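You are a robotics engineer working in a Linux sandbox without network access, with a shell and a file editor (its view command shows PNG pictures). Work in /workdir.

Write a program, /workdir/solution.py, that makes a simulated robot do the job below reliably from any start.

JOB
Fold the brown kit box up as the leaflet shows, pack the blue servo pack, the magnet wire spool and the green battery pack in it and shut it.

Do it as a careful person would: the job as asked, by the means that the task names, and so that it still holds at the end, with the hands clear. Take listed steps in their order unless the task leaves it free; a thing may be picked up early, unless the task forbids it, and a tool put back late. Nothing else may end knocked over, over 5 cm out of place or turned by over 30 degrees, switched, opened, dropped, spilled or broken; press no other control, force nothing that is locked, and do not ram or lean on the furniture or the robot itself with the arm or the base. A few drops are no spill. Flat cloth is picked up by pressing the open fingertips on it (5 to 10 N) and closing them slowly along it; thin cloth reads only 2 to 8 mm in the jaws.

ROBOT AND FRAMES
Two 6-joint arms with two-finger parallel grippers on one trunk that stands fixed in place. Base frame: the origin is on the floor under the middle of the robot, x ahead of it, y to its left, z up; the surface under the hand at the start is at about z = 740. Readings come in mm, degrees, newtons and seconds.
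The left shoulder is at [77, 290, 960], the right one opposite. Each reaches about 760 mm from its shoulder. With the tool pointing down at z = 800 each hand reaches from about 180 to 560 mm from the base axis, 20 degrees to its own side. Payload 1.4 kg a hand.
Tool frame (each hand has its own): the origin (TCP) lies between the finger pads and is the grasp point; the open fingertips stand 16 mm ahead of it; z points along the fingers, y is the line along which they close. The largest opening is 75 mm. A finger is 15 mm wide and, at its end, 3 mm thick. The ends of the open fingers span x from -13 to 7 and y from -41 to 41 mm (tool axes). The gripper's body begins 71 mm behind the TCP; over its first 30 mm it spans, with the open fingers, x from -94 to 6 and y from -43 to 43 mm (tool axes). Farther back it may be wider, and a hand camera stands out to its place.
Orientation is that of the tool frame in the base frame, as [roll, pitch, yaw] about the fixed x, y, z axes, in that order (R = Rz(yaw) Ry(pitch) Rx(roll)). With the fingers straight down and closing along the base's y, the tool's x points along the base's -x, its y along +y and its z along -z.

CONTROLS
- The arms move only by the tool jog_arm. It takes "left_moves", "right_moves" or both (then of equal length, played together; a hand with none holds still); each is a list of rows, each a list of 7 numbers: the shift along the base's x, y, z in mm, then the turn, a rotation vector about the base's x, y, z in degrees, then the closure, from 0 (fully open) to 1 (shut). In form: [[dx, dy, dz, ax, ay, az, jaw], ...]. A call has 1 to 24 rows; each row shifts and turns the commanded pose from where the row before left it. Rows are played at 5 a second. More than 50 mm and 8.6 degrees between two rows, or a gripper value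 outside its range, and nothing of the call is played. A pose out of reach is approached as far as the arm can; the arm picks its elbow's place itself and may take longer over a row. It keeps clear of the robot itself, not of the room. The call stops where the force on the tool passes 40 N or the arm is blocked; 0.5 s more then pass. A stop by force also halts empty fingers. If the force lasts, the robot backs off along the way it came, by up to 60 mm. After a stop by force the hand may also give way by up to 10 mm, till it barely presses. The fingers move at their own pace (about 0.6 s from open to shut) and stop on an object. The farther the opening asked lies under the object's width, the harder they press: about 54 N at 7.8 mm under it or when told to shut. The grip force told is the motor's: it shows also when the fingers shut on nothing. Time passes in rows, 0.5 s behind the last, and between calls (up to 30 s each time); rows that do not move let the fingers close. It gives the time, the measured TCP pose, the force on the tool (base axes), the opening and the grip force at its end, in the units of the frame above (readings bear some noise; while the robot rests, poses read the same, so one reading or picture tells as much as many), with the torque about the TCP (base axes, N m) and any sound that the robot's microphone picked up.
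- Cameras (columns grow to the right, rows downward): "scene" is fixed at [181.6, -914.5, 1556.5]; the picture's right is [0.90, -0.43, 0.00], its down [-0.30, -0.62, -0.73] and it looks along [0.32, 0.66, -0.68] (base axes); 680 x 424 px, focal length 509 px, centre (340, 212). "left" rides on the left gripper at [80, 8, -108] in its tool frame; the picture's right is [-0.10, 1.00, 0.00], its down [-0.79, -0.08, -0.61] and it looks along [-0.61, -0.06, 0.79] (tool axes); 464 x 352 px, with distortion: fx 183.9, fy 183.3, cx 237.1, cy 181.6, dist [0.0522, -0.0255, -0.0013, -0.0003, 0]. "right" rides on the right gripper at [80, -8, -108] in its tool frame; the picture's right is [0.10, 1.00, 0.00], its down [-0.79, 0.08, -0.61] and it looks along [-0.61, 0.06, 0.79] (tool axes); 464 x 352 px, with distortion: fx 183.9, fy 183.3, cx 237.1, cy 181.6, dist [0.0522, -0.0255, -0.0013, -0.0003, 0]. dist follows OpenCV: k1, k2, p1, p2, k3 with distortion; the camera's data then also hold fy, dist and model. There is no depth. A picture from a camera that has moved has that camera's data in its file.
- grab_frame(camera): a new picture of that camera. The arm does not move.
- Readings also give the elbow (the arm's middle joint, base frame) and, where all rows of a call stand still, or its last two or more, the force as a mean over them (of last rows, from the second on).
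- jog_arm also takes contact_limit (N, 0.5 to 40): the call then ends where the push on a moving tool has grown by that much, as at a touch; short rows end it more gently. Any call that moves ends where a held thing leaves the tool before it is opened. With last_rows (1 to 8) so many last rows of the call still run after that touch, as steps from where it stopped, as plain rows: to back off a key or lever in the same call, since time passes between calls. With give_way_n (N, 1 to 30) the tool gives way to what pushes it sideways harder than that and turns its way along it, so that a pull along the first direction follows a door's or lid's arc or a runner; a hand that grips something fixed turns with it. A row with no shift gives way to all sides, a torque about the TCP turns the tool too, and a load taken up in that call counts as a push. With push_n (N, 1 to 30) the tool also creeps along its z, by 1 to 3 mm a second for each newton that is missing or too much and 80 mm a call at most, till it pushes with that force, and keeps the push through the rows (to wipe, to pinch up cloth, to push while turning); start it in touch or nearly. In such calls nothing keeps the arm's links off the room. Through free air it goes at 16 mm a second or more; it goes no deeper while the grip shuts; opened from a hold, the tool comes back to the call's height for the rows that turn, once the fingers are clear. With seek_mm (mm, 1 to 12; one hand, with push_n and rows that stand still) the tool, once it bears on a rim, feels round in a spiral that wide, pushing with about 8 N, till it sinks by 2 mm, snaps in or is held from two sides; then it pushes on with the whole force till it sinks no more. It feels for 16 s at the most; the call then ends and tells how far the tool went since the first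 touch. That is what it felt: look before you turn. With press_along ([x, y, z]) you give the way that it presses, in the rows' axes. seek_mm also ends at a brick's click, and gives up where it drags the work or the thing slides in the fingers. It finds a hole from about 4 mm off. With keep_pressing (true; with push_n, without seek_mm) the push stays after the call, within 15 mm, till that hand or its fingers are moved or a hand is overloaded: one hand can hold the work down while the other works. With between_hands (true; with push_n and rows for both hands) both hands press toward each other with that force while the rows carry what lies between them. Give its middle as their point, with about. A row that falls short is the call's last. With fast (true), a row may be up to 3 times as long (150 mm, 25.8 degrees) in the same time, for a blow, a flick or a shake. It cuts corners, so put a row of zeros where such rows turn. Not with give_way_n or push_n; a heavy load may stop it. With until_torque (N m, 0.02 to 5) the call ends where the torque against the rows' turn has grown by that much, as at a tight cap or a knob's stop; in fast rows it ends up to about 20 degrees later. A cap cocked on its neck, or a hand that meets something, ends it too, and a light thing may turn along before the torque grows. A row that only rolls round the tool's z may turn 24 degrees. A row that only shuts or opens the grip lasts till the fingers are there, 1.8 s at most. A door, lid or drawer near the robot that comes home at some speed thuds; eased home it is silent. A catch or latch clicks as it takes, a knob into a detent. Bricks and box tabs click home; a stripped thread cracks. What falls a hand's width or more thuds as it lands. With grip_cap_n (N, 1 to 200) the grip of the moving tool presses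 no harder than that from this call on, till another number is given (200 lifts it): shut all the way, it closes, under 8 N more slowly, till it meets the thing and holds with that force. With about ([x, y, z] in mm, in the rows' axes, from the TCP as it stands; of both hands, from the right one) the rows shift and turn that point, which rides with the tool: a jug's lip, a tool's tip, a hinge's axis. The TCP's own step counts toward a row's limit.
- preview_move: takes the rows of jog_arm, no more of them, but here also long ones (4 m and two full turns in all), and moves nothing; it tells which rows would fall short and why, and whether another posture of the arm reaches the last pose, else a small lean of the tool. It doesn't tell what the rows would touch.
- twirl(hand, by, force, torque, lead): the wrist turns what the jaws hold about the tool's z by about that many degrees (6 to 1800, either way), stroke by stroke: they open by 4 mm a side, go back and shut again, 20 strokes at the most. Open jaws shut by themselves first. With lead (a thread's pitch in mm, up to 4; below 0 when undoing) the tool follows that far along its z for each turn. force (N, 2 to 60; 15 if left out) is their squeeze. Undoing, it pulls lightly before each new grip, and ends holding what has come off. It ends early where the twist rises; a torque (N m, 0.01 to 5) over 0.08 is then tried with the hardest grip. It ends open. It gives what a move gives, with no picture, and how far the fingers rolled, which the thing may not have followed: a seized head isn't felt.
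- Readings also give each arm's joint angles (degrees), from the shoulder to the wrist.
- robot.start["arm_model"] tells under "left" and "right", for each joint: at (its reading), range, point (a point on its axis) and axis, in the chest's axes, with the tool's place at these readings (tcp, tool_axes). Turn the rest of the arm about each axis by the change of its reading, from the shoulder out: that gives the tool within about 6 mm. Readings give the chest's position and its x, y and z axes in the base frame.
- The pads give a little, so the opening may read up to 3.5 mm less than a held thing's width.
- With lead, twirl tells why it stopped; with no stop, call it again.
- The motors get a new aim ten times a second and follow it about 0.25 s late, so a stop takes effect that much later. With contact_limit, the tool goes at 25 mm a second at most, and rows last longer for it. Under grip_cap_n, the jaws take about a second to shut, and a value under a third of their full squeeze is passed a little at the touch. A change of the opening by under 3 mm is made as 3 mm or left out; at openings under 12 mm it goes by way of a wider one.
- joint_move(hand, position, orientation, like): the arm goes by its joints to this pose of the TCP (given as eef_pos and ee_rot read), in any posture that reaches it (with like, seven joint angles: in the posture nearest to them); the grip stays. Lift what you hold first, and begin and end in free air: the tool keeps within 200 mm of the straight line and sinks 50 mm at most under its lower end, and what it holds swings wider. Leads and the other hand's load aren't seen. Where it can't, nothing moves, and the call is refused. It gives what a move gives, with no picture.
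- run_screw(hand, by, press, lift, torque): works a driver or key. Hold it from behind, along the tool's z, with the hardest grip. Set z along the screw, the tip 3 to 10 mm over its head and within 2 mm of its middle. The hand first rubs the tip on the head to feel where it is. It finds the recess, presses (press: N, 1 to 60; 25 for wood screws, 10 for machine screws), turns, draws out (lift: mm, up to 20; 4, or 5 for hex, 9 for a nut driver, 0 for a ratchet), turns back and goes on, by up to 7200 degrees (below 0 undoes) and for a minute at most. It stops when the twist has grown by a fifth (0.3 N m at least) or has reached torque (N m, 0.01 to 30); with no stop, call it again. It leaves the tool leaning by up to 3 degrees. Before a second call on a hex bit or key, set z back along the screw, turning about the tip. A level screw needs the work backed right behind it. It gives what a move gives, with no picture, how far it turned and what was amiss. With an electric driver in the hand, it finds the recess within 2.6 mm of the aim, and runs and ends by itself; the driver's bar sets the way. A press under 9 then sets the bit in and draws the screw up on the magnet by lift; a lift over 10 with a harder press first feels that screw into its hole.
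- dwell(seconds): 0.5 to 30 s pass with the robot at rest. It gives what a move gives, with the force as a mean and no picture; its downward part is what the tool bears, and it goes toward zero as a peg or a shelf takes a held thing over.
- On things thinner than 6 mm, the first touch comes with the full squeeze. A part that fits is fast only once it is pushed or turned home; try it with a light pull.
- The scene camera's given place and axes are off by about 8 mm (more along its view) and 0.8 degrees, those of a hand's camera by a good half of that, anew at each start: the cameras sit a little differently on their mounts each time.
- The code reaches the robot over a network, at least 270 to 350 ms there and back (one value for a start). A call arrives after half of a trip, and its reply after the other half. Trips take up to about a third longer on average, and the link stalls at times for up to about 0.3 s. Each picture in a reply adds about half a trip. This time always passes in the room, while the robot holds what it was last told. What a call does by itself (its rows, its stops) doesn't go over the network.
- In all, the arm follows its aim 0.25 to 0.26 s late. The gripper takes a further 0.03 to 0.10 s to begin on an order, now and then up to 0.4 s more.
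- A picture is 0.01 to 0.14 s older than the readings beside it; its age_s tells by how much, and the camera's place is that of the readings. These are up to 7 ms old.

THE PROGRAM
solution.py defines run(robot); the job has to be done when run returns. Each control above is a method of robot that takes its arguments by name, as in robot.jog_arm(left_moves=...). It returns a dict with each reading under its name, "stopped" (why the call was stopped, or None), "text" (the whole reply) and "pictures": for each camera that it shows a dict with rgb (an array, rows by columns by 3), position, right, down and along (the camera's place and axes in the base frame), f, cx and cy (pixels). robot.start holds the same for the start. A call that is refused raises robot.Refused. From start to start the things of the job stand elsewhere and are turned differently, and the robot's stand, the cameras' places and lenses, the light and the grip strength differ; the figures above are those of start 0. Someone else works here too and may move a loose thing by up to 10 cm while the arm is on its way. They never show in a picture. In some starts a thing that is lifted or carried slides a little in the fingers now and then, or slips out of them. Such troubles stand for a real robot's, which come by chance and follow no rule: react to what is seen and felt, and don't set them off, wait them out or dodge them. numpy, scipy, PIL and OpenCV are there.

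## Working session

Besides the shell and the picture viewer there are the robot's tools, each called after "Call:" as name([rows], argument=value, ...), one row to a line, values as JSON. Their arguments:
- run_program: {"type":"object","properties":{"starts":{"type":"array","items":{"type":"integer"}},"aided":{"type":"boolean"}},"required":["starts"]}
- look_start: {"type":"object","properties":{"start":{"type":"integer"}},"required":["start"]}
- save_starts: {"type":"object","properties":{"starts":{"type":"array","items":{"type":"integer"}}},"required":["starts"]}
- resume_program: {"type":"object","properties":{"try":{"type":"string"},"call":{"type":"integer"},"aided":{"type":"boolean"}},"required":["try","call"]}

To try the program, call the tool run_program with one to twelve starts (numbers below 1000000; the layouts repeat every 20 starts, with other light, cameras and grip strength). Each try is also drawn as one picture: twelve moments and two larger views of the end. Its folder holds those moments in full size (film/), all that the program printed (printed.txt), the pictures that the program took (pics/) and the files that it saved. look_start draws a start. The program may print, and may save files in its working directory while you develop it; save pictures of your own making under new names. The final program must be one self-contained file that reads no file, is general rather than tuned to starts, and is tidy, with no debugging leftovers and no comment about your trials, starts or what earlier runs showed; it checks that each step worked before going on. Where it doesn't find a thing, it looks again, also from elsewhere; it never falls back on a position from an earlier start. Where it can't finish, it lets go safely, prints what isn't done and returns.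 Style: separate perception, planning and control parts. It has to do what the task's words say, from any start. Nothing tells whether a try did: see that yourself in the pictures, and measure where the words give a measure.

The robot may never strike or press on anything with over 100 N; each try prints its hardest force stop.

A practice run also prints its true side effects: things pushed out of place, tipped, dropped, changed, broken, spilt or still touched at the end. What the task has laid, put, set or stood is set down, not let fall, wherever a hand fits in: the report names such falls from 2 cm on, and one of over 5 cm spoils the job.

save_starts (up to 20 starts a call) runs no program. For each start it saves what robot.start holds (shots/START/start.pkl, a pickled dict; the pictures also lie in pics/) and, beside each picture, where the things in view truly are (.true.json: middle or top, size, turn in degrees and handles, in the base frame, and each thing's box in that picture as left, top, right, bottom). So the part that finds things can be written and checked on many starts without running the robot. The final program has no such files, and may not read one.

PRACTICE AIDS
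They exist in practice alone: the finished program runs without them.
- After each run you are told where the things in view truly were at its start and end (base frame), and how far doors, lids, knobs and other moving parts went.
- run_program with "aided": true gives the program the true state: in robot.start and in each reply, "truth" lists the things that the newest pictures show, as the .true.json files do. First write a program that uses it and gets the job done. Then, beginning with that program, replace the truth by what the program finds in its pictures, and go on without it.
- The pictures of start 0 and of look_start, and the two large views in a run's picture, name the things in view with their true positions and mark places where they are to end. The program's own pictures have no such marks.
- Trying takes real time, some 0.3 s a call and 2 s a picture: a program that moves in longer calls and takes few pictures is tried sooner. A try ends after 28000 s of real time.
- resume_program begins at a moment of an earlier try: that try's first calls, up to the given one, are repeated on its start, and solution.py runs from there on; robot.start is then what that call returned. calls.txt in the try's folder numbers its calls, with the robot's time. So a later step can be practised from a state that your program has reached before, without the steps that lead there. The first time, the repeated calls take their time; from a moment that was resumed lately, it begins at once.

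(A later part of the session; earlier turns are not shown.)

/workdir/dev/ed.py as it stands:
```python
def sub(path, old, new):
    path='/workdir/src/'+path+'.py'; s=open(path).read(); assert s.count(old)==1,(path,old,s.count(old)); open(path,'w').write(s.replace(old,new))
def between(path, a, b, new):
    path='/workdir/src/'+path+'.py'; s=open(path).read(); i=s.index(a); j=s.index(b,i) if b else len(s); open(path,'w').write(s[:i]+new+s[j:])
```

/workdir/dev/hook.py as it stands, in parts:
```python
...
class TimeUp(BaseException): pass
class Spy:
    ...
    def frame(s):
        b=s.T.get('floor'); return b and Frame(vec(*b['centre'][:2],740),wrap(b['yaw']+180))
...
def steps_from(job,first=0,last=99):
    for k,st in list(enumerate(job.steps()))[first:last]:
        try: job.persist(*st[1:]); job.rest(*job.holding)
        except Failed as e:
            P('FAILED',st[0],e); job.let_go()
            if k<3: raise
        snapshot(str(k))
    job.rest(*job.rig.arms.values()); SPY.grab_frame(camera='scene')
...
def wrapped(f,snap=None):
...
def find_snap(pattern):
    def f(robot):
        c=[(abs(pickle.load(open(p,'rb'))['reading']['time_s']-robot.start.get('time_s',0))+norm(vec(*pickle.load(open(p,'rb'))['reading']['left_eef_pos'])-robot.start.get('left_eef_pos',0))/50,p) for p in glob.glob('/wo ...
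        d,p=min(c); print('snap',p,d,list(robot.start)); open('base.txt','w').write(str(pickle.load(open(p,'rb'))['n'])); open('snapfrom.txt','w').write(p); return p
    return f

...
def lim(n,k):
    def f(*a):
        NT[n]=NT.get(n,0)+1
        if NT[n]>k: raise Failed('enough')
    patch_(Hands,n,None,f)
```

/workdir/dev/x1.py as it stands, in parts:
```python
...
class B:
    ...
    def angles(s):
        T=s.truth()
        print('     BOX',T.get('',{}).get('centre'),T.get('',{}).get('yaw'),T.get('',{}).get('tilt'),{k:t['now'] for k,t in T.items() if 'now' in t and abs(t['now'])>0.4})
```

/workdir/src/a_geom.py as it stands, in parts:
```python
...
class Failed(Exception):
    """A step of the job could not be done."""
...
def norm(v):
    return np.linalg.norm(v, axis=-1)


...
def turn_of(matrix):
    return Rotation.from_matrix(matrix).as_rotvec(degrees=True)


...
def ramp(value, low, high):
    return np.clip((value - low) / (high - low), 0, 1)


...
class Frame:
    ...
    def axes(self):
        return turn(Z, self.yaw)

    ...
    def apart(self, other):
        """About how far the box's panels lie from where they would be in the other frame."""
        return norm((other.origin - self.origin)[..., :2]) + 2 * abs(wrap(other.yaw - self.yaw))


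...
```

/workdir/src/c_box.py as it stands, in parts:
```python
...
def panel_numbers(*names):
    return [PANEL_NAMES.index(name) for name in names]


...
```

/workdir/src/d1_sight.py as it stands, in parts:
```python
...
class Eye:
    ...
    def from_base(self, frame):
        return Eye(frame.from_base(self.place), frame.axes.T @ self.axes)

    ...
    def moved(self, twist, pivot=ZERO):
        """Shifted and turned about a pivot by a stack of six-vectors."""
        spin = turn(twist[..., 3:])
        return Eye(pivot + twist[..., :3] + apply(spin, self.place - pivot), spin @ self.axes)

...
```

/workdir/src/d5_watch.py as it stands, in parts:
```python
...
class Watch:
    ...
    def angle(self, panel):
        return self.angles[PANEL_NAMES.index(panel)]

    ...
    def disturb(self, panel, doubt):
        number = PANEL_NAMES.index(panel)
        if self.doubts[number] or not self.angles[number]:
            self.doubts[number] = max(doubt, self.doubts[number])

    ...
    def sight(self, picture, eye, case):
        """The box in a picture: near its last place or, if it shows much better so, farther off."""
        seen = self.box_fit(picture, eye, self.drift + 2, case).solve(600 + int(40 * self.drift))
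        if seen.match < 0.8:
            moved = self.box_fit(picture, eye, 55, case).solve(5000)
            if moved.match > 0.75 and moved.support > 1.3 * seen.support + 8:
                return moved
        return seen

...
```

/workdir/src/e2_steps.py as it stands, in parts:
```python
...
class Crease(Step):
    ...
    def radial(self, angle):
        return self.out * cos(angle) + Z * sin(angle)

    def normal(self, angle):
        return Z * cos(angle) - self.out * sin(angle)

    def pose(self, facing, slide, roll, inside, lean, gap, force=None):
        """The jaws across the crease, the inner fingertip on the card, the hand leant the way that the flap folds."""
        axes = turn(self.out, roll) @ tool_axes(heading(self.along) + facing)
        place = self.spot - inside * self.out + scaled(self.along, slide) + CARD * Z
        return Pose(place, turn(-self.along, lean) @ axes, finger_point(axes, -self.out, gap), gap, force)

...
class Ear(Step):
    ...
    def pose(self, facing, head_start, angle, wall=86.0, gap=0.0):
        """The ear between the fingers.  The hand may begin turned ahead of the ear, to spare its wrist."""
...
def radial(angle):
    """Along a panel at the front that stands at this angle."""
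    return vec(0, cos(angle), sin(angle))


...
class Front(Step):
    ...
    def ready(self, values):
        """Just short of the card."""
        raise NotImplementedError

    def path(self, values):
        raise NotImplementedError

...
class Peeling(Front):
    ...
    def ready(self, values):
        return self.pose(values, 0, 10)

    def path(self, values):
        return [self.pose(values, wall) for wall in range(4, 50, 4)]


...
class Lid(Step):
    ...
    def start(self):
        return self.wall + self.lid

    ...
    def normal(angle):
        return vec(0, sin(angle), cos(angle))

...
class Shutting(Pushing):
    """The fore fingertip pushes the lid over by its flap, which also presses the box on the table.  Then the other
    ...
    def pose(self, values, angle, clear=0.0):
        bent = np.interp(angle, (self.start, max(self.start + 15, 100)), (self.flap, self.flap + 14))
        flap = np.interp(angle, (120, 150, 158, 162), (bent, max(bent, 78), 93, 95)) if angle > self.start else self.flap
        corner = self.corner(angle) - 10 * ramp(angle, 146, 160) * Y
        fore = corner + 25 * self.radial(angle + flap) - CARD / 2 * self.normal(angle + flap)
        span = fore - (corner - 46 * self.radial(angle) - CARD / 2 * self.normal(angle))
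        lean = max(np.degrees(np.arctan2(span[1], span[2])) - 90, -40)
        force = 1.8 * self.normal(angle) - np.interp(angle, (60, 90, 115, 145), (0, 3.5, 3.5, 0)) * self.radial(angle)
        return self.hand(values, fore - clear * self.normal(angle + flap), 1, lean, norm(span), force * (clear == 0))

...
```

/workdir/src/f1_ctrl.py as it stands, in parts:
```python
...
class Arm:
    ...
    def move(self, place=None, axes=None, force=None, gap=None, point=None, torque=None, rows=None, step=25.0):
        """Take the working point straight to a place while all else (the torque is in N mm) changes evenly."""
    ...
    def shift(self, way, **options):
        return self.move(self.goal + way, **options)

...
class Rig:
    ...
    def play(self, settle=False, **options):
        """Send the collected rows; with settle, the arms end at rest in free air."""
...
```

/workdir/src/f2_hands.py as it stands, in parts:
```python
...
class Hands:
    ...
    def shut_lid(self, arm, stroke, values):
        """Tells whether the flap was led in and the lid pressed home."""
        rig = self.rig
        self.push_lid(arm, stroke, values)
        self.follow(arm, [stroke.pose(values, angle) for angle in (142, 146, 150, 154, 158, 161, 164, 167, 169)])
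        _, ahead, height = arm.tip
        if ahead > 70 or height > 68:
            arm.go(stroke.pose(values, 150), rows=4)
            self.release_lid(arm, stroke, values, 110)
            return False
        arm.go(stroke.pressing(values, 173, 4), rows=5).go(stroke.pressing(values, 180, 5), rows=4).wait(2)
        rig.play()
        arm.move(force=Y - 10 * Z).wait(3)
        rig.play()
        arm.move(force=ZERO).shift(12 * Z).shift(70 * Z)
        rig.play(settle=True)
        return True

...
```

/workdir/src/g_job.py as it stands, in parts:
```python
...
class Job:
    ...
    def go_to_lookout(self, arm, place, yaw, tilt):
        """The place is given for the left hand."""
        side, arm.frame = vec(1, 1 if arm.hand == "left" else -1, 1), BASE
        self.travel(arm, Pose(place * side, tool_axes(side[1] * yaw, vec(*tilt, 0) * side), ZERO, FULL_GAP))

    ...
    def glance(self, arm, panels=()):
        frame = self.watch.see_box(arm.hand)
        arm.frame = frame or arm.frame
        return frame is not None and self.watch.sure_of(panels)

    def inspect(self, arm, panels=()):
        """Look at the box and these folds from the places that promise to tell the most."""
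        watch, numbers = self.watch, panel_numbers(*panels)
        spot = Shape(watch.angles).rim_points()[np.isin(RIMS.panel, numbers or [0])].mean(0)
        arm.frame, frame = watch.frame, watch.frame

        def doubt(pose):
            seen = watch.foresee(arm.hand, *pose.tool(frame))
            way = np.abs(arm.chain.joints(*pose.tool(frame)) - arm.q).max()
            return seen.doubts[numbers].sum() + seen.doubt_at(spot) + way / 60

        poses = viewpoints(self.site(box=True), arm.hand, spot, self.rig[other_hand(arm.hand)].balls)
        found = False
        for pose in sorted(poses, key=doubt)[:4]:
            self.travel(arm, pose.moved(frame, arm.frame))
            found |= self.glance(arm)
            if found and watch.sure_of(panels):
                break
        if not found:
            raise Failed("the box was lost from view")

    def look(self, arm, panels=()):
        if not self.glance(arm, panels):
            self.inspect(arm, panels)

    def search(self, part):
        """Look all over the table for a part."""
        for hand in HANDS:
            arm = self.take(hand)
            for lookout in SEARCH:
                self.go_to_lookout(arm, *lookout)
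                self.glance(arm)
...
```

```bash
cd /workdir && cat src/d2_fit.py; cat dev/dry.py | head -120
```

```text
# =====================================================================================================
# Perception: the box in a picture
# =====================================================================================================

KNOWN = 4.0    # a fold that is known to within this many degrees helps to place the box
STEEPEST = 102.0    # no fold comes to rest beyond this
ALL_PANELS = list(range(len(PANELS)))


class Edges:
    """The rim points of a shape that a camera sees.  Those with no card behind them make the outline."""

    def __init__(self, picture, eye, shape, panels):
        keep = np.isin(RIMS.panel, panels) & ((RIMS.crease == 0) | (np.abs(shape.angles[RIMS.crease]) > 25))
        panel, flat, crease, slot, end = RIMS.panel[keep], RIMS.place[keep], RIMS.crease[keep] > 0, RIMS.slot[keep], RIMS.slot_end[keep]
        axes, middle = shape.axes[panel], shape.place(panel, flat)
        outward, along = apply(axes, RIMS.normal[keep]), apply(axes, RIMS.along[keep])
        across = np.cross(along, middle - eye.place)
        across *= (np.sign((across * outward).sum(-1)) / norm(across))[:, None]
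        slant = (across * axes[..., 2]).sum(-1)
        face = np.sign(slant)[:, None] * CARD / 2 * Z
        behind = shape.first_hit(eye.place, shape.place(panel, flat + face) + 4 * across, panel)
        outline = (behind > 1000) & ~slot & ~end
        hidden = shape.first_hit(eye.place, middle, panel) < np.where(crease, -5, -1)
        flat = flat + face * outline[:, None]
        points = shape.place(panel, flat)
        pixels = picture.project(eye, points)
        run, aside = (picture.project(eye, points + way) - pixels for way in (along, across))
        normal = run[:, ::-1] * vec(1, -1) / np.maximum(norm(run), 1e-6)[:, None]
        scale = (aside * normal).sum(-1)
        band = 1.2 + CARD / 2 * np.abs(scale) * np.where(slot, 1, np.abs(slant) * ~crease)
        weight = np.minimum(norm(run), 1) * np.select([end, outline | slot, crease], [2.5, 1, 0.3], 0.7)
        keep = ~hidden & (outline | crease | slot | end | (behind > 6))
        self.panel, self.flat, self.points, self.across, self.pixels, self.normal, self.band, self.weight, self.outline, self.slot, self.end = (
            values[keep] for values in (panel, flat, points, across, pixels, normal * np.sign(scale)[:, None], band, weight, outline, slot, end))

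    def profiles(self, picture, offsets):
        """How well the picture shows each edge at these offsets (-1 to 1), and whether that place can be seen."""
        def at(image, beside):
            return sample(image, self.pixels[:, None] + self.normal[:, None] * (offsets + beside)[..., None])

        band, outline, slot, end = (values[:, None] for values in (self.band, self.outline, self.slot, self.end))
        border = np.maximum(at(picture.card, -1.5) - at(picture.card, 1.5),
                            (at(picture.table, 1.5) - at(picture.table, -1.5)) * at(picture.card, -2 * band))
        before, on, after = (at(picture.light, way * band) for way in (-1, 0, 1))
        on_card = np.minimum(at(picture.card, -band - 1), at(picture.card, band + 1))
        line = np.tanh((np.abs(before - on) + np.abs(after - on)) / 0.3) * on_card
        gap = np.maximum(1 - at(picture.card, 0), np.tanh(np.abs(on - (before + after) / 2) / 0.2)) * on_card
        fit = np.select([end, outline, slot], [border, border - 0.5 * at(picture.table, -3), gap],
                        line - 0.5 * (at(picture.table, -band - 2) + at(picture.table, band + 2)))
        return fit, at(picture.clear, 0)

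    def evidence(self, picture):
        fit, seen = self.profiles(picture, vec(-1, 0, 1))
        return ((fit.max(1) - 0.3) * seen[:, 1]) @ self.weight


def pose_play(eye, slide, spin, shift, tilt, pivot=None):
    """The twists of a camera that a slid box and a camera that is off its given pose can make, one per column."""
    lever = -(eye.place if pivot is None else pivot)
    return np.column_stack([np.r_[slide * X, ZERO], np.r_[slide * Y, ZERO], np.r_[ZERO, spin * Z]]
                           + [np.r_[shift * axis, ZERO] for axis in (X, Y, Z)]
                           + [np.r_[np.cross(np.radians(tilt) * axis, lever), tilt * axis] for axis in (X, Y, Z)])


@dataclass
class Sighting:
    """The camera's pose in the box frame and the folds, how far they are in doubt, and how much of the outline
    was found where it belongs."""
    eye: Eye
    play: np.ndarray
    angles: np.ndarray
    doubts: np.ndarray
    support: float = 0.0
    match: float = 0.0
    evidence: float = 0.0

    @property
    def good(self):
        return self.match > 0.6 and self.support > 12

    def doubt_at(self, point):
        """How far a point that is fixed to the camera may be off on the table."""
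        return norm((self.play[:3].T + np.cross(np.radians(self.play[3:].T), point))[:, :2].ravel())


class BoxFit:
    """Fits an expected sighting to a picture.  The unknowns count in units of their doubt: first the columns
    of the camera's play, then the folds."""

    def __init__(self, picture, expected):
        self.picture, self.expected = picture, expected
        self.free = np.flatnonzero(expected.doubts > 0.2)
        self.twists = expected.play.shape[1]
        self.loose = [k for k in self.free if expected.doubts[k] > KNOWN]
        self.steady = sorted(set(ALL_PANELS) - {k for number in self.loose for k in carried_by(number)})
        self.start = np.zeros(self.twists + len(self.free))

    def eye(self, values):
        return self.expected.eye.moved(values[..., :self.twists] @ self.expected.play.T)

    def shape(self, values):
        angles = self.expected.angles.copy()
        angles[self.free] += self.expected.doubts[self.free] * values[self.twists:]
        return Shape(angles)

    def edges(self, values, panels=ALL_PANELS):
        return Edges(self.picture, self.eye(values), self.shape(values), panels)

    def slopes(self, values, edges):
        """How far each edge moves in the picture for a unit of each unknown."""
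        moved = [self.picture.project(self.eye(step), self.shape(step).place(edges.panel, edges.flat))
                 for step in values + 0.02 * np.eye(len(values))]
        return ((moved - edges.pixels) * edges.normal).sum(-1).T / 0.02

    def align(self, values, panels, count):
        """The likeliest camera pose for the outline, found by sampling ever more narrowly."""
        picture, edges = self.picture, self.edges(values, panels)
        points, across, weight = (column[edges.outline][::2] for column in (edges.points, edges.across, edges.weight))
        side = (picture.card - 0.5 * picture.table - 0.5 * (1 - picture.card)) * picture.clear
        random = np.random.default_rng(0)
        draws = np.vstack([values[:self.twists], 1.3 * random.normal(size=(count, self.twists))])
        for spread, margin in ((0.5, 14), (0.3, 10), (0.18, 7), (0.1, 5), (0.06, 4), (0.035, 3), (0, 2.5)):
            eyes = self.eye(draws)
            inside, outside = (sample(side, picture.project(eyes, points + way * margin * across)) for way in (-1, 1))
            merit = (np.minimum(inside, 0.3) - np.maximum(outside, -0.3) + np.maximum(inside, 0) * np.maximum(-outside, 0)) @ weight
            best = draws[np.argsort(0.3 * (draws ** 2).sum(-1) - merit)[:count // 40]]
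            draws = best[random.integers(len(best), size=count // 2) // 2] + spread * random.normal(size=(count // 2, self.twists))
            draws = np.vstack([best, draws])
        return np.r_[best[0], values[self.twists:]]

    def find_folds(self, values):
        """Search each loose fold through its range, from the floor outward."""
        values = values.copy()
        for number in self.loose:
            later = {k for other in self.loose if other > number for k in carried_by(other)}
            panels = [k for k in carried_by(number) if k not in later]
            index = self.twists + list(self.free).index(number)
            angle, doubt = self.expected.angles[number], self.expected.doubts[number]
            steps = np.arange(-2.6, np.clip((STEEPEST - angle) / doubt, 0, 2.6), 2 / doubt)
            merits = [self.edges(np.where(np.arange(len(values)) == index, step, values), panels).evidence(self.picture) for step in steps]
            values[index] = steps[np.argmax(merits - 0.5 * steps ** 2)]
        return values

    def polish(self, values, panels, reaches):
        """Draw the edges onto the nearest ones in the picture."""
        for reach in reaches:
            edges = self.edges(values, panels)
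            offsets = np.arange(-reach, reach + 0.1, 0.5)
            fit, seen = edges.profiles(self.picture, offsets)
            peak = (np.maximum(fit, 0) * seen * np.exp(-0.5 * (offsets / reach) ** 2)) ** 6
            peak *= np.abs(offsets - offsets[peak.argmax(1), None]) <= 2
            offset = peak @ offsets / (peak.sum(1) + 1e-12)
            found = (fit * seen).max(1) > 0.35
            slopes, change = self.slopes(values, edges), 0 * values
            for _ in range(4):
                weight = 0.3 * edges.weight * found / (1 + ((slopes @ change - offset) / (reach / 2.5)) ** 2)
                change = np.linalg.solve(slopes.T @ (weight[:, None] * slopes) + np.eye(len(values)), slopes.T @ (weight * offset) - values)
            values = values + change
        return values

    def sighting(self, values, foreseen=False):
        """What is known at these values; if foreseen, what would be known with all edges found."""
        edges = self.edges(values)
        fit, seen = edges.profiles(self.picture, vec(-1.5, -0.75, 0, 0.75, 1.5))
        due = edges.weight * (seen.min(1) > 0.9)
        found = due * (foreseen | (fit.max(1) > 0.35))
        slopes = self.slopes(values, edges)
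        spread = np.linalg.inv(slopes.T @ (0.1 * found[:, None] * slopes) + np.eye(len(values)))
        doubts = self.expected.doubts.copy()
        doubts[self.free] *= np.sqrt(np.diag(spread)[self.twists:])
        play = self.expected.play @ np.linalg.cholesky(spread[:self.twists, :self.twists])
        support = found @ edges.outline
        return Sighting(self.eye(values), play, self.shape(values).angles, doubts, support, support / max(due @ edges.outline, 1),
                        edges.evidence(self.picture))

    def solve(self, count=600):
        """Try several ways to begin, and keep the fit that explains the picture best."""
        starts = [self.polish(self.align(self.start, self.steady, count), self.steady, (5, 3))]
        if self.loose:
            guess = self.find_folds(self.start)
            starts += [self.align(self.start, ALL_PANELS, count), self.align(guess, ALL_PANELS, count), self.polish(guess, ALL_PANELS, (7, 5))]
        fits = [self.polish(self.find_folds(values), ALL_PANELS, (5, 4, 3, 2.5)) for values in starts]
        return self.sighting(max(fits, key=lambda values: self.edges(values).evidence(self.picture) - 0.5 * values @ values))
"""dry run of solution.py on an ideal fake robot with a crude renderer: catches exceptions, and shows the plans"""
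import sys,pickle,os,numpy as np
sys.path.insert(0,'/workdir/dev')
from lay import layout
G={}; exec(open('/workdir/solution.py').read(),G); globals().update({k:v for k,v in G.items() if k[0]!='_'})
class Fake:
    class Refused(Exception): pass
    def __init__(s,i):
        s.start=pickle.load(open(f'/workdir/shots/{i}/start.pkl','rb')); s.r={k:v for k,v in s.start.items() if k not in('arm_model','pictures')}; s.r['stopped']=None; s.r['time_s']=0
    def jog_arm(s,left_moves=None,right_moves=None,**kw):
        for h,m in (('left',left_moves),('right',right_moves)):
            for row in m or []:
                assert np.isfinite(row).all() and norm(row[:3])<=50 and norm(row[3:6])<=8.6 and 0<=row[6]<=1
                p,a=read_pose(s.r,h); s.r[h+'_eef_pos']=list(p+row[:3]); s.r[h+'_ee_rot']=list(Rotation.from_matrix(turn(row[3:6])@a).as_euler('xyz',degrees=True)); s.r[h+'_gripper_width']=max(75*(1-row[6]),WIDTH[0])
        s.r['time_s']+=.2*len(left_moves or right_moves)+.9
        return dict(s.r)
    def joint_move(s,hand,position,orientation): s.r[hand+'_eef_pos']=position; s.r[hand+'_ee_rot']=orientation; return dict(s.r)
    def grab_frame(s,camera): s.r['time_s']+=.6; return dict(pictures={camera:s.start['pictures'][camera]})
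    def dwell(s,seconds): return dict(s.r)
WIDTH=[2]
def fake_survey(w,scene,pictures):
    T=layout(I); b=T['brown kit box']; w.frame=Frame(vec(*b['centre'][:2],740),wrap(b['yaw']+180))
    w.places={p:Frame(vec(*T[p.name]['centre'][:2],740),T[p.name].get('yaw',0)) for p in PARTS}
    rx,ry=RED[I]; x,y=CELLS[...,0],CELLS[...,1]
    w.clutter=[Slab((x<rx-155)|(np.hypot(x-rx,y-ry)<100)|(np.hypot(x-rx-258,y-ry-13)<105)|((y<ry-657)&(x>rx-62)),CLUTTER_HEIGHT)]
    for h in HANDS: w.latest[h]=pictures[h][0].tint(Palette.learn(pictures[h]))
    return True
def fake_see(w,hand):
    if w.other_cases: w.angles,w.doubts=max(map(w.folds,({},*w.other_cases)),key=lambda c:c[0].sum()); w.other_cases=[]
    for k in np.flatnonzero(w.doubts>KNOWN): w.angles[k]+=FIX.get(PANEL_NAMES[k],0)*(w.angles[k]>20)
    w.doubts=np.minimum(w.doubts,2); w.drift=2; return w.frame
FIX={'far side':3,'near side':3,'far wing':3,'near wing':3,**{e.panel:1 for e in EARS}}
RED={0:(295,352),1:(295,301),2:(345,402),3:(295,352),4:(295,301),5:(345,352),6:(345,301),7:(295,301),8:(295,402),9:(395,401),10:(395,302),11:(345,402),12:(295,402),13:(395,402),14:(295,452),15:(345,352),16:(345,452),17:(345,402),18:(295,251),19:(345,452)}
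Watch.survey=fake_survey; Watch.see_box=fake_see; Watch.see_parts=lambda w,h,ps:{p:w.place_of(p) for p in ps}
_pu=Hands.pick_up
def pu(h,arm,part,pose,span):
    WIDTH[0]=span; r=_pu(h,arm,part,pose,span); WIDTH[0]=2; return r
Hands.pick_up=pu
_tf=Hands.tuck_front
def tf(*a):
    WIDTH[0]=8; r=_tf(*a); WIDTH[0]=2; return r
Hands.tuck_front=tf
os.makedirs('/tmp/dry',exist_ok=True); so=sys.stdout
for I in eval(sys.argv[1]) if sys.argv[1:] else [15]:
    os.makedirs('/tmp/dry/%d'%I,exist_ok=True); os.chdir('/tmp/dry/%d'%I); G['run'](Fake(I)); sys.stdout=so
    L=open('out.txt').read().splitlines(); print(I,' | '.join(re.sub(r'station \S+ -> | \d+s$','',l.split(' ',1)[1]) for l in L if any(k in l for k in('station','ABORT','STOP','FAILED','end ',)) or (' room ' in l and float(l.split(' room ')[1].split()[0])<8))+'  t='+L[-1].split()[0])
    if any('CRASH' in l for l in L): print('\n'.join(L[-7:])); break
```

```bash
cd /workdir && cat > /tmp/e8.py <<'EOF'
exec(open('/workdir/dev/ed.py').read())
sub('f2_hands','''        arm.move(force=ZERO).shift(12 * Z).shift(70 * Z)
        rig.play(settle=True)
        return True''','''        arm.move(force=ZERO).shift(12 * Z).shift(50 * Z).go(stroke.pose(values, 100, 10))
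        rig.play(settle=True)
        return True''')
sub('g_job','''        if not found:
            raise Failed("the box was lost from view")
''','''        if not found:
            self.search_box(arm)

    def search_box(self, arm):
        """Look all over the table for the box, which may be folded otherwise than was thought."""
        for panel in PANELS:
            self.watch.disturb(panel, 12 * (self.watch.angle(panel) > 2))
        for lookout in SEARCH:
            self.go_to_lookout(arm, *lookout)
            if self.glance(arm):
                return
        raise Failed("the box was lost from view")
''')
sub('d5_watch','''            if moved.match > 0.75 and moved.support > 1.3 * seen.support + 8:
                return moved''','''            turned = norm(turn_of(moved.eye.axes @ eye.from_base(self.frame).axes.T))
            if moved.match > 0.75 and moved.support > 1.3 * seen.support + 8 and turned < 50:
                return moved''')
EOF
python /tmp/e8.py && grep -n "class Eye" -A32 src/d1_sight.py && cat > solution.py <<'EOF'
exec(open('/workdir/dev/hook.py').read())
VERBOSE={'shut_lid'}
WATCHED=['back wall','lid','flap','far wing','near wing']
lim('shut_lid',2); lim('raise_lid',2); lim('pick_up',8)
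def resumed(job):
    a=job.rig['right']; a.lag_up,a.lag_down,a.unsure=JOINT_FRICTION.copy(),-JOINT_FRICTION,True
    job.watch.angles[panel_numbers('near wing','far wing')]=97; job.watch.disturb('flap',6)
    steps_from(job,5,6); steps_from(job,9)
def run(robot):
    (wrapped(resumed,find_snap('071_start*/snap_4.pkl')) if robot.start.get('time_s',0)>5 else wrapped(steps_from))(robot)
EOF
(timeout 280 python dev/dry.py "[12]" > /tmp/d12.txt 2>&1 & timeout 280 python dev/dry.py "[16]" > /tmp/d9.txt 2>&1; wait); tail -n 15 /tmp/d12.txt /tmp/d9.txt; tail -n 22 /tmp/dry/12/out.txt | cut -c1-200
```

```text
22:class Eye:
23-    """A camera's place and its axes (right, down, along)."""
24-    place: np.ndarray
25-    axes: np.ndarray
26-
27-    def to_base(self, frame):
28-        return Eye(frame.to_base(self.place), frame.axes @ self.axes)
29-
30-    def from_base(self, frame):
31-        return Eye(frame.from_base(self.place), frame.axes.T @ self.axes)
32-
33-    def on(self, position, axes):
34-        """This eye of the tool frame, with the tool at a pose."""
35-        return Eye(position + axes @ self.place, axes @ self.axes)
36-
37-    def carrier(self, mount):
38-        """The pose of the tool on which this eye has that mount."""
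39-        axes = self.axes @ mount.axes.T
40-        return self.place - axes @ mount.place, axes
41-
42-    def moved(self, twist, pivot=ZERO):
43-        """Shifted and turned about a pivot by a stack of six-vectors."""
44-        spin = turn(twist[..., 3:])
45-        return Eye(pivot + twist[..., :3] + apply(spin, self.place - pivot), spin @ self.axes)
46-
47-    def twist_to(self, other):
48-        spin = other.axes @ self.axes.T
49-        return np.r_[other.place - spin @ self.place, turn_of(spin)]
50-
51-
52-class Picture:
53-    """A picture with its lens.  After tint, card and table tell how far a pixel looks like either, and clear
54-    that no gripper is in the way."""
==> /tmp/d12.txt <==
12 (368,70,-2) 9>17 | (348,58,-16) -14>14 | (378,93,-7) -12>23 | (316,134,25) -42>20 | (287,-7,4) -29>24 | end  cpu 39  t=378/1034

==> /tmp/d9.txt <==
16 (331,108,-0) 9>17 | (396,103,-14) -60>15 | (345,143,1) -9>22 | (309,149,23) -37>16 | (287,-7,4) -45>24 | PICK_UP blue servo pack l [0, 0] -0 -3 -2 -0 2 -0 room 7 44 | SET_DOWN  l [0, 0] -0 -3 -2 -0 2 -0 room 7 | PICK_UP green battery pack l [0, 180] 41 0 -2 0 1 4 room 6 32 | SET_DOWN  l [0, 180] 41 0 -2 0 1 4 room 6 | end  cpu 38  t=381/1049
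346/956 PICK_UP magnet wire spool l [0, 180] 22 -2 -4 3 -1 -4 room 19 48
350/965 SET_DOWN  l [0, 180] 22 -2 -4 3 -1 -4 room 19
352/971 == snapshot 7
355/983 PICK_UP green battery pack r [0, 0] -2 1 2 0 2 0 room 8 32
359/992 SET_DOWN  r [0, 0] -2 1 2 0 2 0 room 8
361/998 == snapshot 8
362/1003 SHUT_LID  r 0 1 -2 room 24
364/1011     r g[  1.  52. 133.] e[-2. -2. -7.] F[-1. -0.  0.] w61/61 
365/1012     r g[  1.  56. 123.] e[-2.  0. -5.] F[-1. -0.  0.] w60/60 
366/1013     r g[  1.  60. 113.] e[-1.  3. -2.] F[-1. -0.  0.] w59/59 
367/1015     r g[  1.  61. 102.] e[-1.  2. -3.] F[-1. -0.  0.] w58/58 
368/1016     r g[ 1. 59. 91.] e[-1.  1. -2.] F[-1. -0.  0.] w56/56 
369/1017     r g[ 1. 55. 79.] e[-1.  0. -2.] F[-1. -0.  0.] w53/53 
370/1019     r g[ 1. 54. 72.] e[-1. -0. -2.] F[-1. -0.  0.] w52/52 
371/1020     r g[ 1. 55. 65.] e[-1. -0. -1.] F[-1. -0.  0.] w52/52 
372/1021     r g[ 1. 56. 57.] e[-1. -1. -1.] F[-1. -0.  0.] w52/52 
373/1023     r g[ 1. 56. 52.] e[-1. -1. -1.] F[-1. -0.  0.] w52/52 
374/1026     r g[ 1. 25. 52.] e[ -5.  -7. -13.] F[-1. -0.  0.] w60/60 
375/1027     r g[ 1. 25. 52.] e[ -7.  -7. -24.] F[-1. -0.  0.] w60/60 
376/1031     r g[  1. -34. 207.] e[-0. -0. -0.] F[-1. -0.  0.] w64/64 
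376/1031 == snapshot 9
378/1034 end  cpu 39
```

Call:
resume_program(try="071_start12", call=404, aided=true)

```text
start 12: the program ran to its end; ended at 1098 s after 64 calls; force stops 0; side effects: red shirt on the floor; red shirt was pushed out of place; picture: runs/074_start12/film.png
truly, at the start (base frame, mm): brown kit box middle [298.0, 78.0, 741.0], turned -145.0 degrees; blue servo pack middle [551.0, 172.0, 752.0], turned 88.0 degrees; brown kit box inside top [299.0, 77.0, 743.0], turned -145.0 degrees; magnet wire spool middle [535.0, 24.0, 751.0], turned -67.0 degrees; green battery pack middle [553.0, -116.0, 751.0], turned 123.0 degrees; brown kit box right back ear middle [266.0, -65.0, 741.0], turned to 0.0 degrees (shut 90.0, open 0.0); brown kit box right lid wing middle [330.0, -139.0, 741.0], turned to 0.0 degrees (shut 90.0, open 0.0); brown kit box right side middle [209.0, 16.0, 741.0], turned to -0.0 degrees (shut 90.0, open 0.0); brown kit box back wall middle [355.0, -3.0, 741.0], turned to -0.0 degrees (shut 90.0, open 0.0); brown kit box lid middle [409.0, -80.0, 741.0], turned to 0.0 degrees (shut 90.0, open 0.0); brown kit box front wall middle [241.0, 160.0, 741.0], turned to -0.0 degrees (shut 90.0, open 0.0); brown kit box wall top middle [225.0, 183.0, 741.0], turned to -0.0 degrees (shut 90.0, open 0.0); brown kit box left front ear middle [329.0, 223.0, 741.0], turned to -0.0 degrees (shut 90.0, open 0.0); brown kit box inner wall middle [209.0, 205.0, 741.0], turned to 0.0 degrees (shut 90.0, open 0.0); brown kit box left side middle [387.0, 140.0, 741.0], turned to -0.0 degrees (shut 90.0, open 0.0); brown kit box right front ear middle [151.0, 99.0, 741.0], turned to -0.0 degrees (shut 90.0, open 0.0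)
truly, at the end (base frame, mm): brown kit box middle [257.0, 452.0, 741.0], turned -174.0 degrees; blue servo pack middle [551.0, 172.0, 752.0], turned 88.0 degrees; magnet wire spool middle [606.0, -34.0, 751.0], turned -57.0 degrees; green battery pack middle [555.0, -120.0, 751.0], turned 129.0 degrees; brown kit box left lid wing middle [352.0, 292.0, 820.0], turned to 97.4 degrees (shut 90.0, open 0.0); brown kit box lid middle [276.0, 276.0, 802.0], turned to -0.6 degrees (shut 90.0, open 0.0); brown kit box lid flap middle [284.0, 211.0, 857.0], turned to 41.2 degrees (shut 90.0, open 0.0); brown kit box right lid wing middle [199.0, 275.0, 820.0], turned to 97.1 degrees (shut 90.0, open 0.0); folded blue t-shirt middle [346.0, -350.0, 771.0], turned -89.0 degrees; brown kit box left back ear middle [322.0, 385.0, 766.0], turned to 84.6 degrees (shut 90.0, open 0.0); brown kit box back wall middle [267.0, 357.0, 754.0], turned to 31.2 degrees (shut 90.0, open 0.0); folded blue t-shirt middle [349.0, -346.0, 750.0], turned -91.0 degrees; brown kit box right back ear middle [208.0, 373.0, 766.0], turned to 85.7 degrees (shut 90.0, open 0.0); brown kit box left side middle [341.0, 461.0, 766.0], turned to 89.0 degrees (shut 90.0, open 0.0); brown kit box right side middle [173.0, 443.0, 766.0], turned to 89.0 degrees (shut 90.0, open 0.0); brown kit box wall top middle [249.0, 523.0, 791.0], turned to 86.5 degrees (shut 90.0, open 0.0)
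truly, parts that move: brown kit box right back ear turns from 90 (shut) to 0 (open) degrees: 0 at the start, 0 to 86.4 on the way, 85.7 at the end; brown kit box right lid wing turns from 90 (shut) to 0 (open) degrees: 0 at the start, 0 to 97.2 on the way, 97.1 at the end; brown kit box right side turns from 90 (shut) to 0 (open) degrees: -0 at the start, -0 to 89 on the way, 89 at the end; brown kit box back wall turns from 90 (shut) to 0 (open) degrees: -0 at the start, -0 to 90.5 on the way, 31.2 at the end; brown kit box lid turns from 90 (shut) to 0 (open) degrees: 0 at the start, -0.6 to 15 on the way, -0.6 at the end; brown kit box front wall turns from 90 (shut) to 0 (open) degrees: -0 at the start, -0 to 89.4 on the way, 89.4 at the end; brown kit box wall top turns from 90 (shut) to 0 (open) degrees: -0 at the start, -0 to 86.7 on the way, 86.5 at the end; brown kit box left front ear turns from 90 (shut) to 0 (open) degrees: -0 at the start, -0 to 89.6 on the way, 89.6 at the end
```

```bash
cd /workdir; cat runs/074_start12/out.txt | cut -c1-200 | sed -n 3,80p; python dev/rp.py 074 12 430 487 bw,lid,flap
```

```text
406/931  see l m0.94/78 (316,229,11) z-0 T(323,232,12) flap 40(6)
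406/931 TOW  l ['far side', (90.0), 180] -0 0 room 24
410/945  see l m0.97/109 (317,68,19) z+2 T(327,72,20) flap 40(6)
412/950  see l m0.91/109 (318,68,19) z+1 T(327,72,20) flap 36(4)
412/950 PRESS_DOWN  l 10 26 -5 3 5 12 room 12
416/956  see r m0.99/100 (317,67,19) z+2 T(327,72,20) flap 32/31(3)
416/956 LIFT_LID  r 0 -2 -4 room 24
421/972  see r m1.00/109 (320,66,18) z+2 T(328,73,19) bw 17/18(2) flap 38/41(2)
423/976  see r m1.00/93 (316,66,18) z+1 T(328,73,19) 
423/976 RAISE_LID  r 0 7 -5 room 23
425/984 RELEASE_LID  r 0 7 -5 room 23 46
427/988  see r m0.99/85 (318,68,18) z+1 T(329,73,19) bw 35/37(2)
429/994 == snapshot 5
433/1000  see r m0.94/110 (317,68,18) z-0 T(330,73,19) 
433/1000 SHUT_LID  r 0 -16 -13 room 16
435/1009     r g[-16.  52. 133.] e[-4.  2. -1.] F[-5. -3. -0.] w62/61 flap=44 lid=2 nwg=97 fwg=97 bw=46
436/1010     r g[-16.  56. 123.] e[-3.  0. -0.] F[-4. -4. -0.] w62/60 flap=48 lid=2 nwg=97 fwg=97 bw=48
437/1011     r g[-16.  60. 113.] e[-0.  3.  3.] F[-4. -4.  1.] w59/59 flap=56 lid=2 nwg=97 fwg=97 bw=48
438/1012     r g[-16.  61. 102.] e[1. 2. 2.] F[-4. -5.  1.] w59/58 flap=61 lid=3 nwg=97 fwg=97 bw=47
439/1014     r g[-16.  59.  91.] e[-2. -1. -2.] F[-4. -6. -1.] w56/56 flap=54 nwg=97 fwg=97 bw=39
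440/1015     r g[-16.  55.  79.] e[-2. -2. -1.] F[-5. -6.  1.] w53/53 flap=49 fwg=97 nwg=97 bw=35
441/1017     r g[-16.  54.  72.] e[-1. -1. -1.] F[-5. -7.  1.] w53/52 flap=47 fwg=97 nwg=97 bw=32
442/1018     r g[-16.  55.  65.] e[-1.  1. -2.] F[-6. -7.  0.] w53/52 flap=45 fwg=97 nwg=97 bw=32
443/1020     r g[-16.  56.  57.] e[-2.  1. -2.] F[-5. -7. -0.] w53/52 flap=42 fwg=97 nwg=97 bw=31
444/1021     r g[-16.  56.  52.] e[ 0.  2. -2.] F[-5. -7. -0.] w53/52 flap=42 fwg=97 nwg=97 bw=30
445/1024     r g[-16.  24.  52.] e[-13.  -7. -19.] F[1. 1. 1.] w59/60 flap=41 fwg=97 nwg=97 bw=31
446/1025     r g[-16.  24.  52.] e[-20. -10. -29.] F[-0. -1.  1.] w59/60 fwg=97 flap=41 nwg=97 bw=31
447/1029     r g[-16. -33. 208.] e[-1. -1. -2.] F[ 5.  0. -0.] w65/65 fwg=97 flap=41 nwg=97 bw=31
448/1029  see r m0.00/0 NONE T(257,452,6) bw 50/31(12) lid 45/-1(12) flap 52/41(8)
450/1036  see r m0.01/1 NONE T(257,452,6) bw 50/31(12) lid 45/-1(12) flap 52/41(8)
452/1042  see r m0.00/0 NONE T(257,452,6) bw 50/31(12) lid 45/-1(12) flap 52/41(8)
454/1048  see r m0.00/0 NONE T(257,452,6) bw 50/31(12) lid 45/-1(12) flap 52/41(8)
456/1054  see r m0.01/1 NONE T(257,452,6) bw 50/31(12) lid 45/-1(12) flap 52/41(8)
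458/1061  see r m0.01/1 NONE T(257,452,6) bw 50/31(12) lid 45/-1(12) flap 52/41(12) fbe 85/85(12) fwg 98/97(12) nbe 84/86(12) nwg 97/97(12)
460/1068  see r m0.00/0 NONE T(257,452,6) bw 50/31(12) lid 45/-1(12) flap 52/41(12) fbe 85/85(12) fwg 98/97(12) nbe 84/86(12) nwg 97/97(12)
462/1076  see r m0.09/3 NONE T(257,452,6) bw 50/31(12) lid 45/-1(12) flap 52/41(12) fbe 85/85(12) fwg 98/97(12) nbe 84/86(12) nwg 97/97(12)
465/1088  see r m0.00/0 NONE T(257,452,6) bw 50/31(12) lid 45/-1(12) flap 52/41(12) fbe 85/85(12) fwg 98/97(12) nbe 84/86(12) nwg 97/97(12)
465/1088 FAILED shutting the lid the box was lost from view
465/1088 LETGO
466/1094 == snapshot 9
468/1097 end fwg=97 flap=41 nwg=97 fbe=85 bw=31 nbe=86 fs=89 ns=89 wt=86 cpu 37
430 r n8 [-189 -415 170][-164 -344 170] z[0 -0] w75/75 G0 F[4 -1 1] (330,73,19) flap=41 lid=0  
432 r n9 [-45 -330 121][-44 -278 164] z[14 38] w68/68 G0 F[-4 3 -0] (330,73,19) flap=41 lid=0 bw=36  
434 r n24 [-19 -240 135][-26 -189 175] z[5 38] w65/65 G0 F[-0 -1 2] (294,235,9) flap=42 lid=2 bw=52  
435 r n8 [-9 -267 112][-24 -211 132] z[7 21] w62/61 G0 F[-4 -4 -0] (290,325,4) flap=44 lid=2 bw=46  
436 r n2 [-8 -267 108][-23 -208 123] z[9 16] w62/60 G0 F[-3 -4 -0] (290,326,4) flap=48 lid=2 bw=48  
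437 r n2 [-7 -264 105][-21 -208 116] z[10 13] w59/59 G0 F[-3 -5 1] (289,332,4) flap=56 lid=2 bw=48  
438 r n2 [-7 -276 99][-20 -219 104] z[11 8] w59/58 G0 F[-3 -6 1] (285,343,5) flap=61 lid=3 bw=47  
439 r n2 [-8 -314 90][-20 -259 88] z[12 1] w56/56 G0 F[-2 -6 -1] (275,377,6) flap=54 lid=1 bw=39  
440 r n2 [-5 -336 86][-16 -285 78] z[14 -5] w53/53 G0 F[-3 -7 1] (270,398,6) flap=49 lid=0 bw=35  
441 r n2 [-9 -349 81][-19 -298 71] z[14 -8] w53/52 G0 F[-3 -8 1] (267,412,7) flap=47 lid=-0 bw=32  
442 r n2 [-8 -360 75][-17 -310 63] z[15 -11] w53/52 G0 F[-4 -8 0] (263,426,7) flap=45 lid=-0 bw=32  
443 r n2 [-7 -371 71][-17 -321 55] z[15 -14] w53/52 G0 F[-4 -8 -0] (261,437,7) flap=42 lid=-0 bw=31  
444 r n2 [-10 -376 67][-18 -326 50] z[16 -16] w53/52 G0 F[-3 -8 -0] (257,444,8) flap=42 lid=-1 bw=30  
445 r n11 [-12 -377 33][-24 -320 39] z[9 8] w59/60 G0 F[1 1 1] (257,452,6) flap=41 lid=-1 bw=31  
446 r n4 [-18 -381 23][-31 -324 28] z[7 7] w59/60 G0 F[-0 -1 1] (257,452,6) flap=41 lid=-1 bw=31  
447 r n13 [21 -474 164][11 -425 206] z[5 41] w65/65 G0 F[5 2 -0] (257,452,6) lid=-1 flap=41 bw=31  
449 r n12 [-24 -514 207][-14 -440 208] z[-0 1] w75/75 G0 F[3 2 1] (257,452,6) lid=-1 flap=41 bw=31  
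451 r n8 [-28 -467 206][28 -416 205] z[-0 -0] w75/75 G0 F[-0 -0 1] (257,452,6) lid=-1 flap=41 bw=31  
453 r n14 [9 -549 203][-30 -485 203] z[-0 -0] w75/75 G0 F[4 4 1] (257,452,6) lid=-1 flap=41 bw=31  
455 r n8 [58 -555 206][-13 -532 206] z[0 0] w75/75 G0 F[-4 -2 -2] (257,452,6) lid=-1 flap=41 bw=31  
457 r n16 [10 -664 208][-2 -591 208] z[0 -0] w75/75 G0 F[5 2 1] (257,452,6) lid=-1 flap=41 bw=31  
459 r n7 [112 -594 208][119 -520 215] z[16 3] w75/75 G0 F[-6 -3 -3] (257,452,6) lid=-1 flap=41 bw=31  
461 r n16 [67 -588 208][-7 -593 209] z[-1 0] w75/75 G0 F[5 2 1] (257,452,6) lid=-1 flap=41 bw=31  
463 r n24 [-21 -729 202][6 -659 202] z[0 -0] w75/75 G0 F[4 1 2] (257,452,6) lid=-1 flap=41 bw=31  
464 r n8 [-33 -735 199][25 -688 199] z[0 0] w75/75 G0 F[5 1 2] (257,452,6) lid=-1 flap=41 bw=31  
466 r n8 [-30 -735 240][28 -689 242] z[1 -0] w75/75 G0 F[0 1 -2] (257,452,6) lid=-1 flap=41 bw=31  
467 r n10 [-60 -833 169][-52 -758 169] z[-0 -0] w75/75 G0 F[4 -0 -0] (257,452,6) lid=-1 flap=41 bw=31  
```

```bash
cd /workdir && cat > /tmp/e9.py <<'EOF'
exec(open('/workdir/dev/ed.py').read())
sub('e2_steps','''        bent = np.interp(angle, (self.start, max(self.start + 15, 100)), (self.flap, self.flap + 14))
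''','''        bent = self.flap + 14 * ramp(angle, max(self.start, 55), max(self.start + 15, 90))
''')
sub('e2_steps','''        force = 1.8 * self.normal(angle) - np.interp(angle, (60, 90, 115, 145), (0, 3.5, 3.5, 0)) * self.radial(angle)
''','''        force = np.interp(angle, (35, 100), (0.5, 1.8)) * self.normal(angle)
        force -= np.interp(angle, (58, 85, 115, 145), (0, 3.5, 3.5, 0)) * self.radial(angle)
''')
EOF
python /tmp/e9.py; grep -n "def ramp" -A4 src/a_geom.py
sed -i 's/steps_from(job,5,6); steps_from(job,9)/steps_from(job,5,7); steps_from(job,8)/' solution.py
cat >> solution.py <<'EOF'
def _pl(self, arm, stroke, values):
    arm.go(stroke.ready(values), step=15)
    for k,pose in enumerate(stroke.path(values)):
        arm.go(pose, step=14)
        if k%4==3 and isinstance(stroke,Shutting):
            self.rig.play(grip_cap_n=NO_CAP)
            if SPY.frame().apart(arm.frame)>70: raise TimeUp()
    self.rig.play(grip_cap_n=NO_CAP)
Hands.push_lid=_pl
EOF
python - <<'EOF'
import sys; sys.argv=['x']
exec(open('/workdir/solution.py').read())
s=Shutting(36,0,41)
for a in (36,50,60,70,80,90,100,120,138,150,160,169):
    p=s.pose((0,np.array(0.),np.array(0.)),a); print(a,p.place,np.degrees(np.arcsin(p.axes[1,2])).round(),round(p.gap),p.push)
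EOF
```

```text
71:def ramp(value, low, high):
72-    return np.clip((value - low) / (high - low), 0, 1)
73-
74-
75-def tool_axes(yaw, tilt=ZERO):
36 [   0.  -233.7  136. ] 40.0 68 [0.  0.3 0.4]
50 [   0.  -197.7  169.4] 40.0 68 [0.  0.6 0.5]
60 [   0.  -166.7  187.5] 40.0 67 [0.  1.  0.3]
70 [   0.  -132.5  199.5] 40.0 67 [ 0.   1.7 -1.1]
80 [  0.  -96.9 205.2] 40.0 66 [ 0.   1.9 -2.6]
90 [  0.  -61.3 204.6] 40.0 65 [ 0.   1.6 -3.5]
100 [  0.  -28.3 199.2] 40.0 65 [ 0.   1.2 -3.8]
120 [  0.   19.8 174.5] 40.0 65 [ 0.   0.1 -3.4]
138 [  0.   51.7 133.5] 19.0 61 [ 0.   0.6 -1.9]
150 [  0.   60.8 102.4] 4.0 58 [ 0.   0.9 -1.6]
160 [ 0.  54.3 74.4] -10.0 53 [ 0.   0.6 -1.7]
169 [ 0.  55.9 52.4] -19.0 52 [ 0.   0.3 -1.8]
```

Call:
resume_program(try="071_start12", call=404, aided=true)

```text
start 12: the program ran to its end; ended at 1197 s after 127 calls; force stops 0; side effects: none; picture: runs/075_start12/film.png
truly, at the start (base frame, mm): brown kit box middle [298.0, 78.0, 741.0], turned -145.0 degrees; blue servo pack middle [551.0, 172.0, 752.0], turned 88.0 degrees; brown kit box inside top [299.0, 77.0, 743.0], turned -145.0 degrees; magnet wire spool middle [535.0, 24.0, 751.0], turned -67.0 degrees; green battery pack middle [553.0, -116.0, 751.0], turned 123.0 degrees; brown kit box right back ear middle [266.0, -65.0, 741.0], turned to 0.0 degrees (shut 90.0, open 0.0); brown kit box right lid wing middle [330.0, -139.0, 741.0], turned to 0.0 degrees (shut 90.0, open 0.0); brown kit box right side middle [209.0, 16.0, 741.0], turned to -0.0 degrees (shut 90.0, open 0.0); brown kit box back wall middle [355.0, -3.0, 741.0], turned to -0.0 degrees (shut 90.0, open 0.0); brown kit box lid middle [409.0, -80.0, 741.0], turned to 0.0 degrees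 (shut 90.0, open 0.0); brown kit box front wall middle [241.0, 160.0, 741.0], turned to -0.0 degrees (shut 90.0, open 0.0); brown kit box wall top middle [225.0, 183.0, 741.0], turned to -0.0 degrees (shut 90.0, open 0.0); brown kit box left front ear middle [329.0, 223.0, 741.0], turned to -0.0 degrees (shut 90.0, open 0.0); brown kit box inner wall middle [209.0, 205.0, 741.0], turned to 0.0 degrees (shut 90.0, open 0.0); brown kit box left side middle [387.0, 140.0, 741.0], turned to -0.0 degrees (shut 90.0, open 0.0); brown kit box right front ear middle [151.0, 99.0, 741.0], turned to -0.0 degrees (shut 90.0, open 0.0)
truly, at the end (base frame, mm): brown kit box middle [276.0, 92.0, 741.0], turned -161.0 degrees; blue servo pack middle [252.0, 59.0, 755.0], turned 18.0 degrees; brown kit box inside top [276.0, 90.0, 743.0], turned -161.0 degrees; magnet wire spool middle [606.0, -34.0, 751.0], turned -57.0 degrees; green battery pack middle [311.0, 102.0, 754.0], turned -71.0 degrees; folded blue t-shirt middle [346.0, -350.0, 771.0], turned -89.0 degrees; red t-shirt middle [295.0, 402.0, 775.0], its own corners (two of the hem, then the upper outer ends) [[249.0, 396.0, 743.0], [290.0, 389.0, 741.0], [341.0, 333.0, 741.0], [275.0, 504.0, 741.0]], the middle of its top edge [348.0, 416.0, 747.0], 20% lying open; folded blue t-shirt middle [349.0, -346.0, 750.0], turned -91.0 degrees; brown kit box wall top middle [253.0, 160.0, 791.0], turned to 86.1 degrees (shut 90.0, open 0.0); brown kit box front wall middle [252.0, 163.0, 766.0], turned to 89.4 degrees (shut 90.0, open 0.0); brown kit box inner wall middle [254.0, 156.0, 767.0], turned to 93.1 degrees (shut 90.0, open 0.0); brown kit box left side middle [355.0, 118.0, 766.0], turned to 91.6 degrees (shut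 90.0, open 0.0); blue tray middle [279.0, -570.0, 757.0], turned -90.0 degrees; brown kit box lid flap middle [319.0, -37.0, 917.0], turned to 63.8 degrees (shut 90.0, open 0.0); green t-shirt middle [553.0, 415.0, 775.0], its own corners (two of the hem, then the upper outer ends) [[598.0, 420.0, 743.0], [557.0, 427.0, 741.0], [507.0, 487.0, 741.0], [573.0, 313.0, 741.0]], the middle of its top edge [499.0, 401.0, 747.0], 20% lying open; brown kit box right lid wing middle [240.0, -43.0, 845.0], turned to 97.3 degrees (shut 90.0, open 0.0)
truly, parts that move: brown kit box right back ear turns from 90 (shut) to 0 (open) degrees: 0 at the start, 0 to 115.5 on the way, 87.8 at the end; brown kit box right lid wing turns from 90 (shut) to 0 (open) degrees: 0 at the start, 0 to 105.2 on the way, 97.3 at the end; brown kit box right side turns from 90 (shut) to 0 (open) degrees: -0 at the start, -0 to 91.6 on the way, 91.6 at the end; brown kit box back wall turns from 90 (shut) to 0 (open) degrees: -0 at the start, -0 to 90.5 on the way, 35.5 at the end; brown kit box lid turns from 90 (shut) to 0 (open) degrees: 0 at the start, -0.2 to 88.1 on the way, 39.1 at the end; brown kit box front wall turns from 90 (shut) to 0 (open) degrees: -0 at the start, -0 to 89.4 on the way, 89.4 at the end; brown kit box wall top turns from 90 (shut) to 0 (open) degrees: -0 at the start, -0 to 86.7 on the way, 86.1 at the end; brown kit box left front ear turns from 90 (shut) to 0 (open) degrees: -0 at the start, -0 to 89.6 on the way, 89.6 at the end
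```

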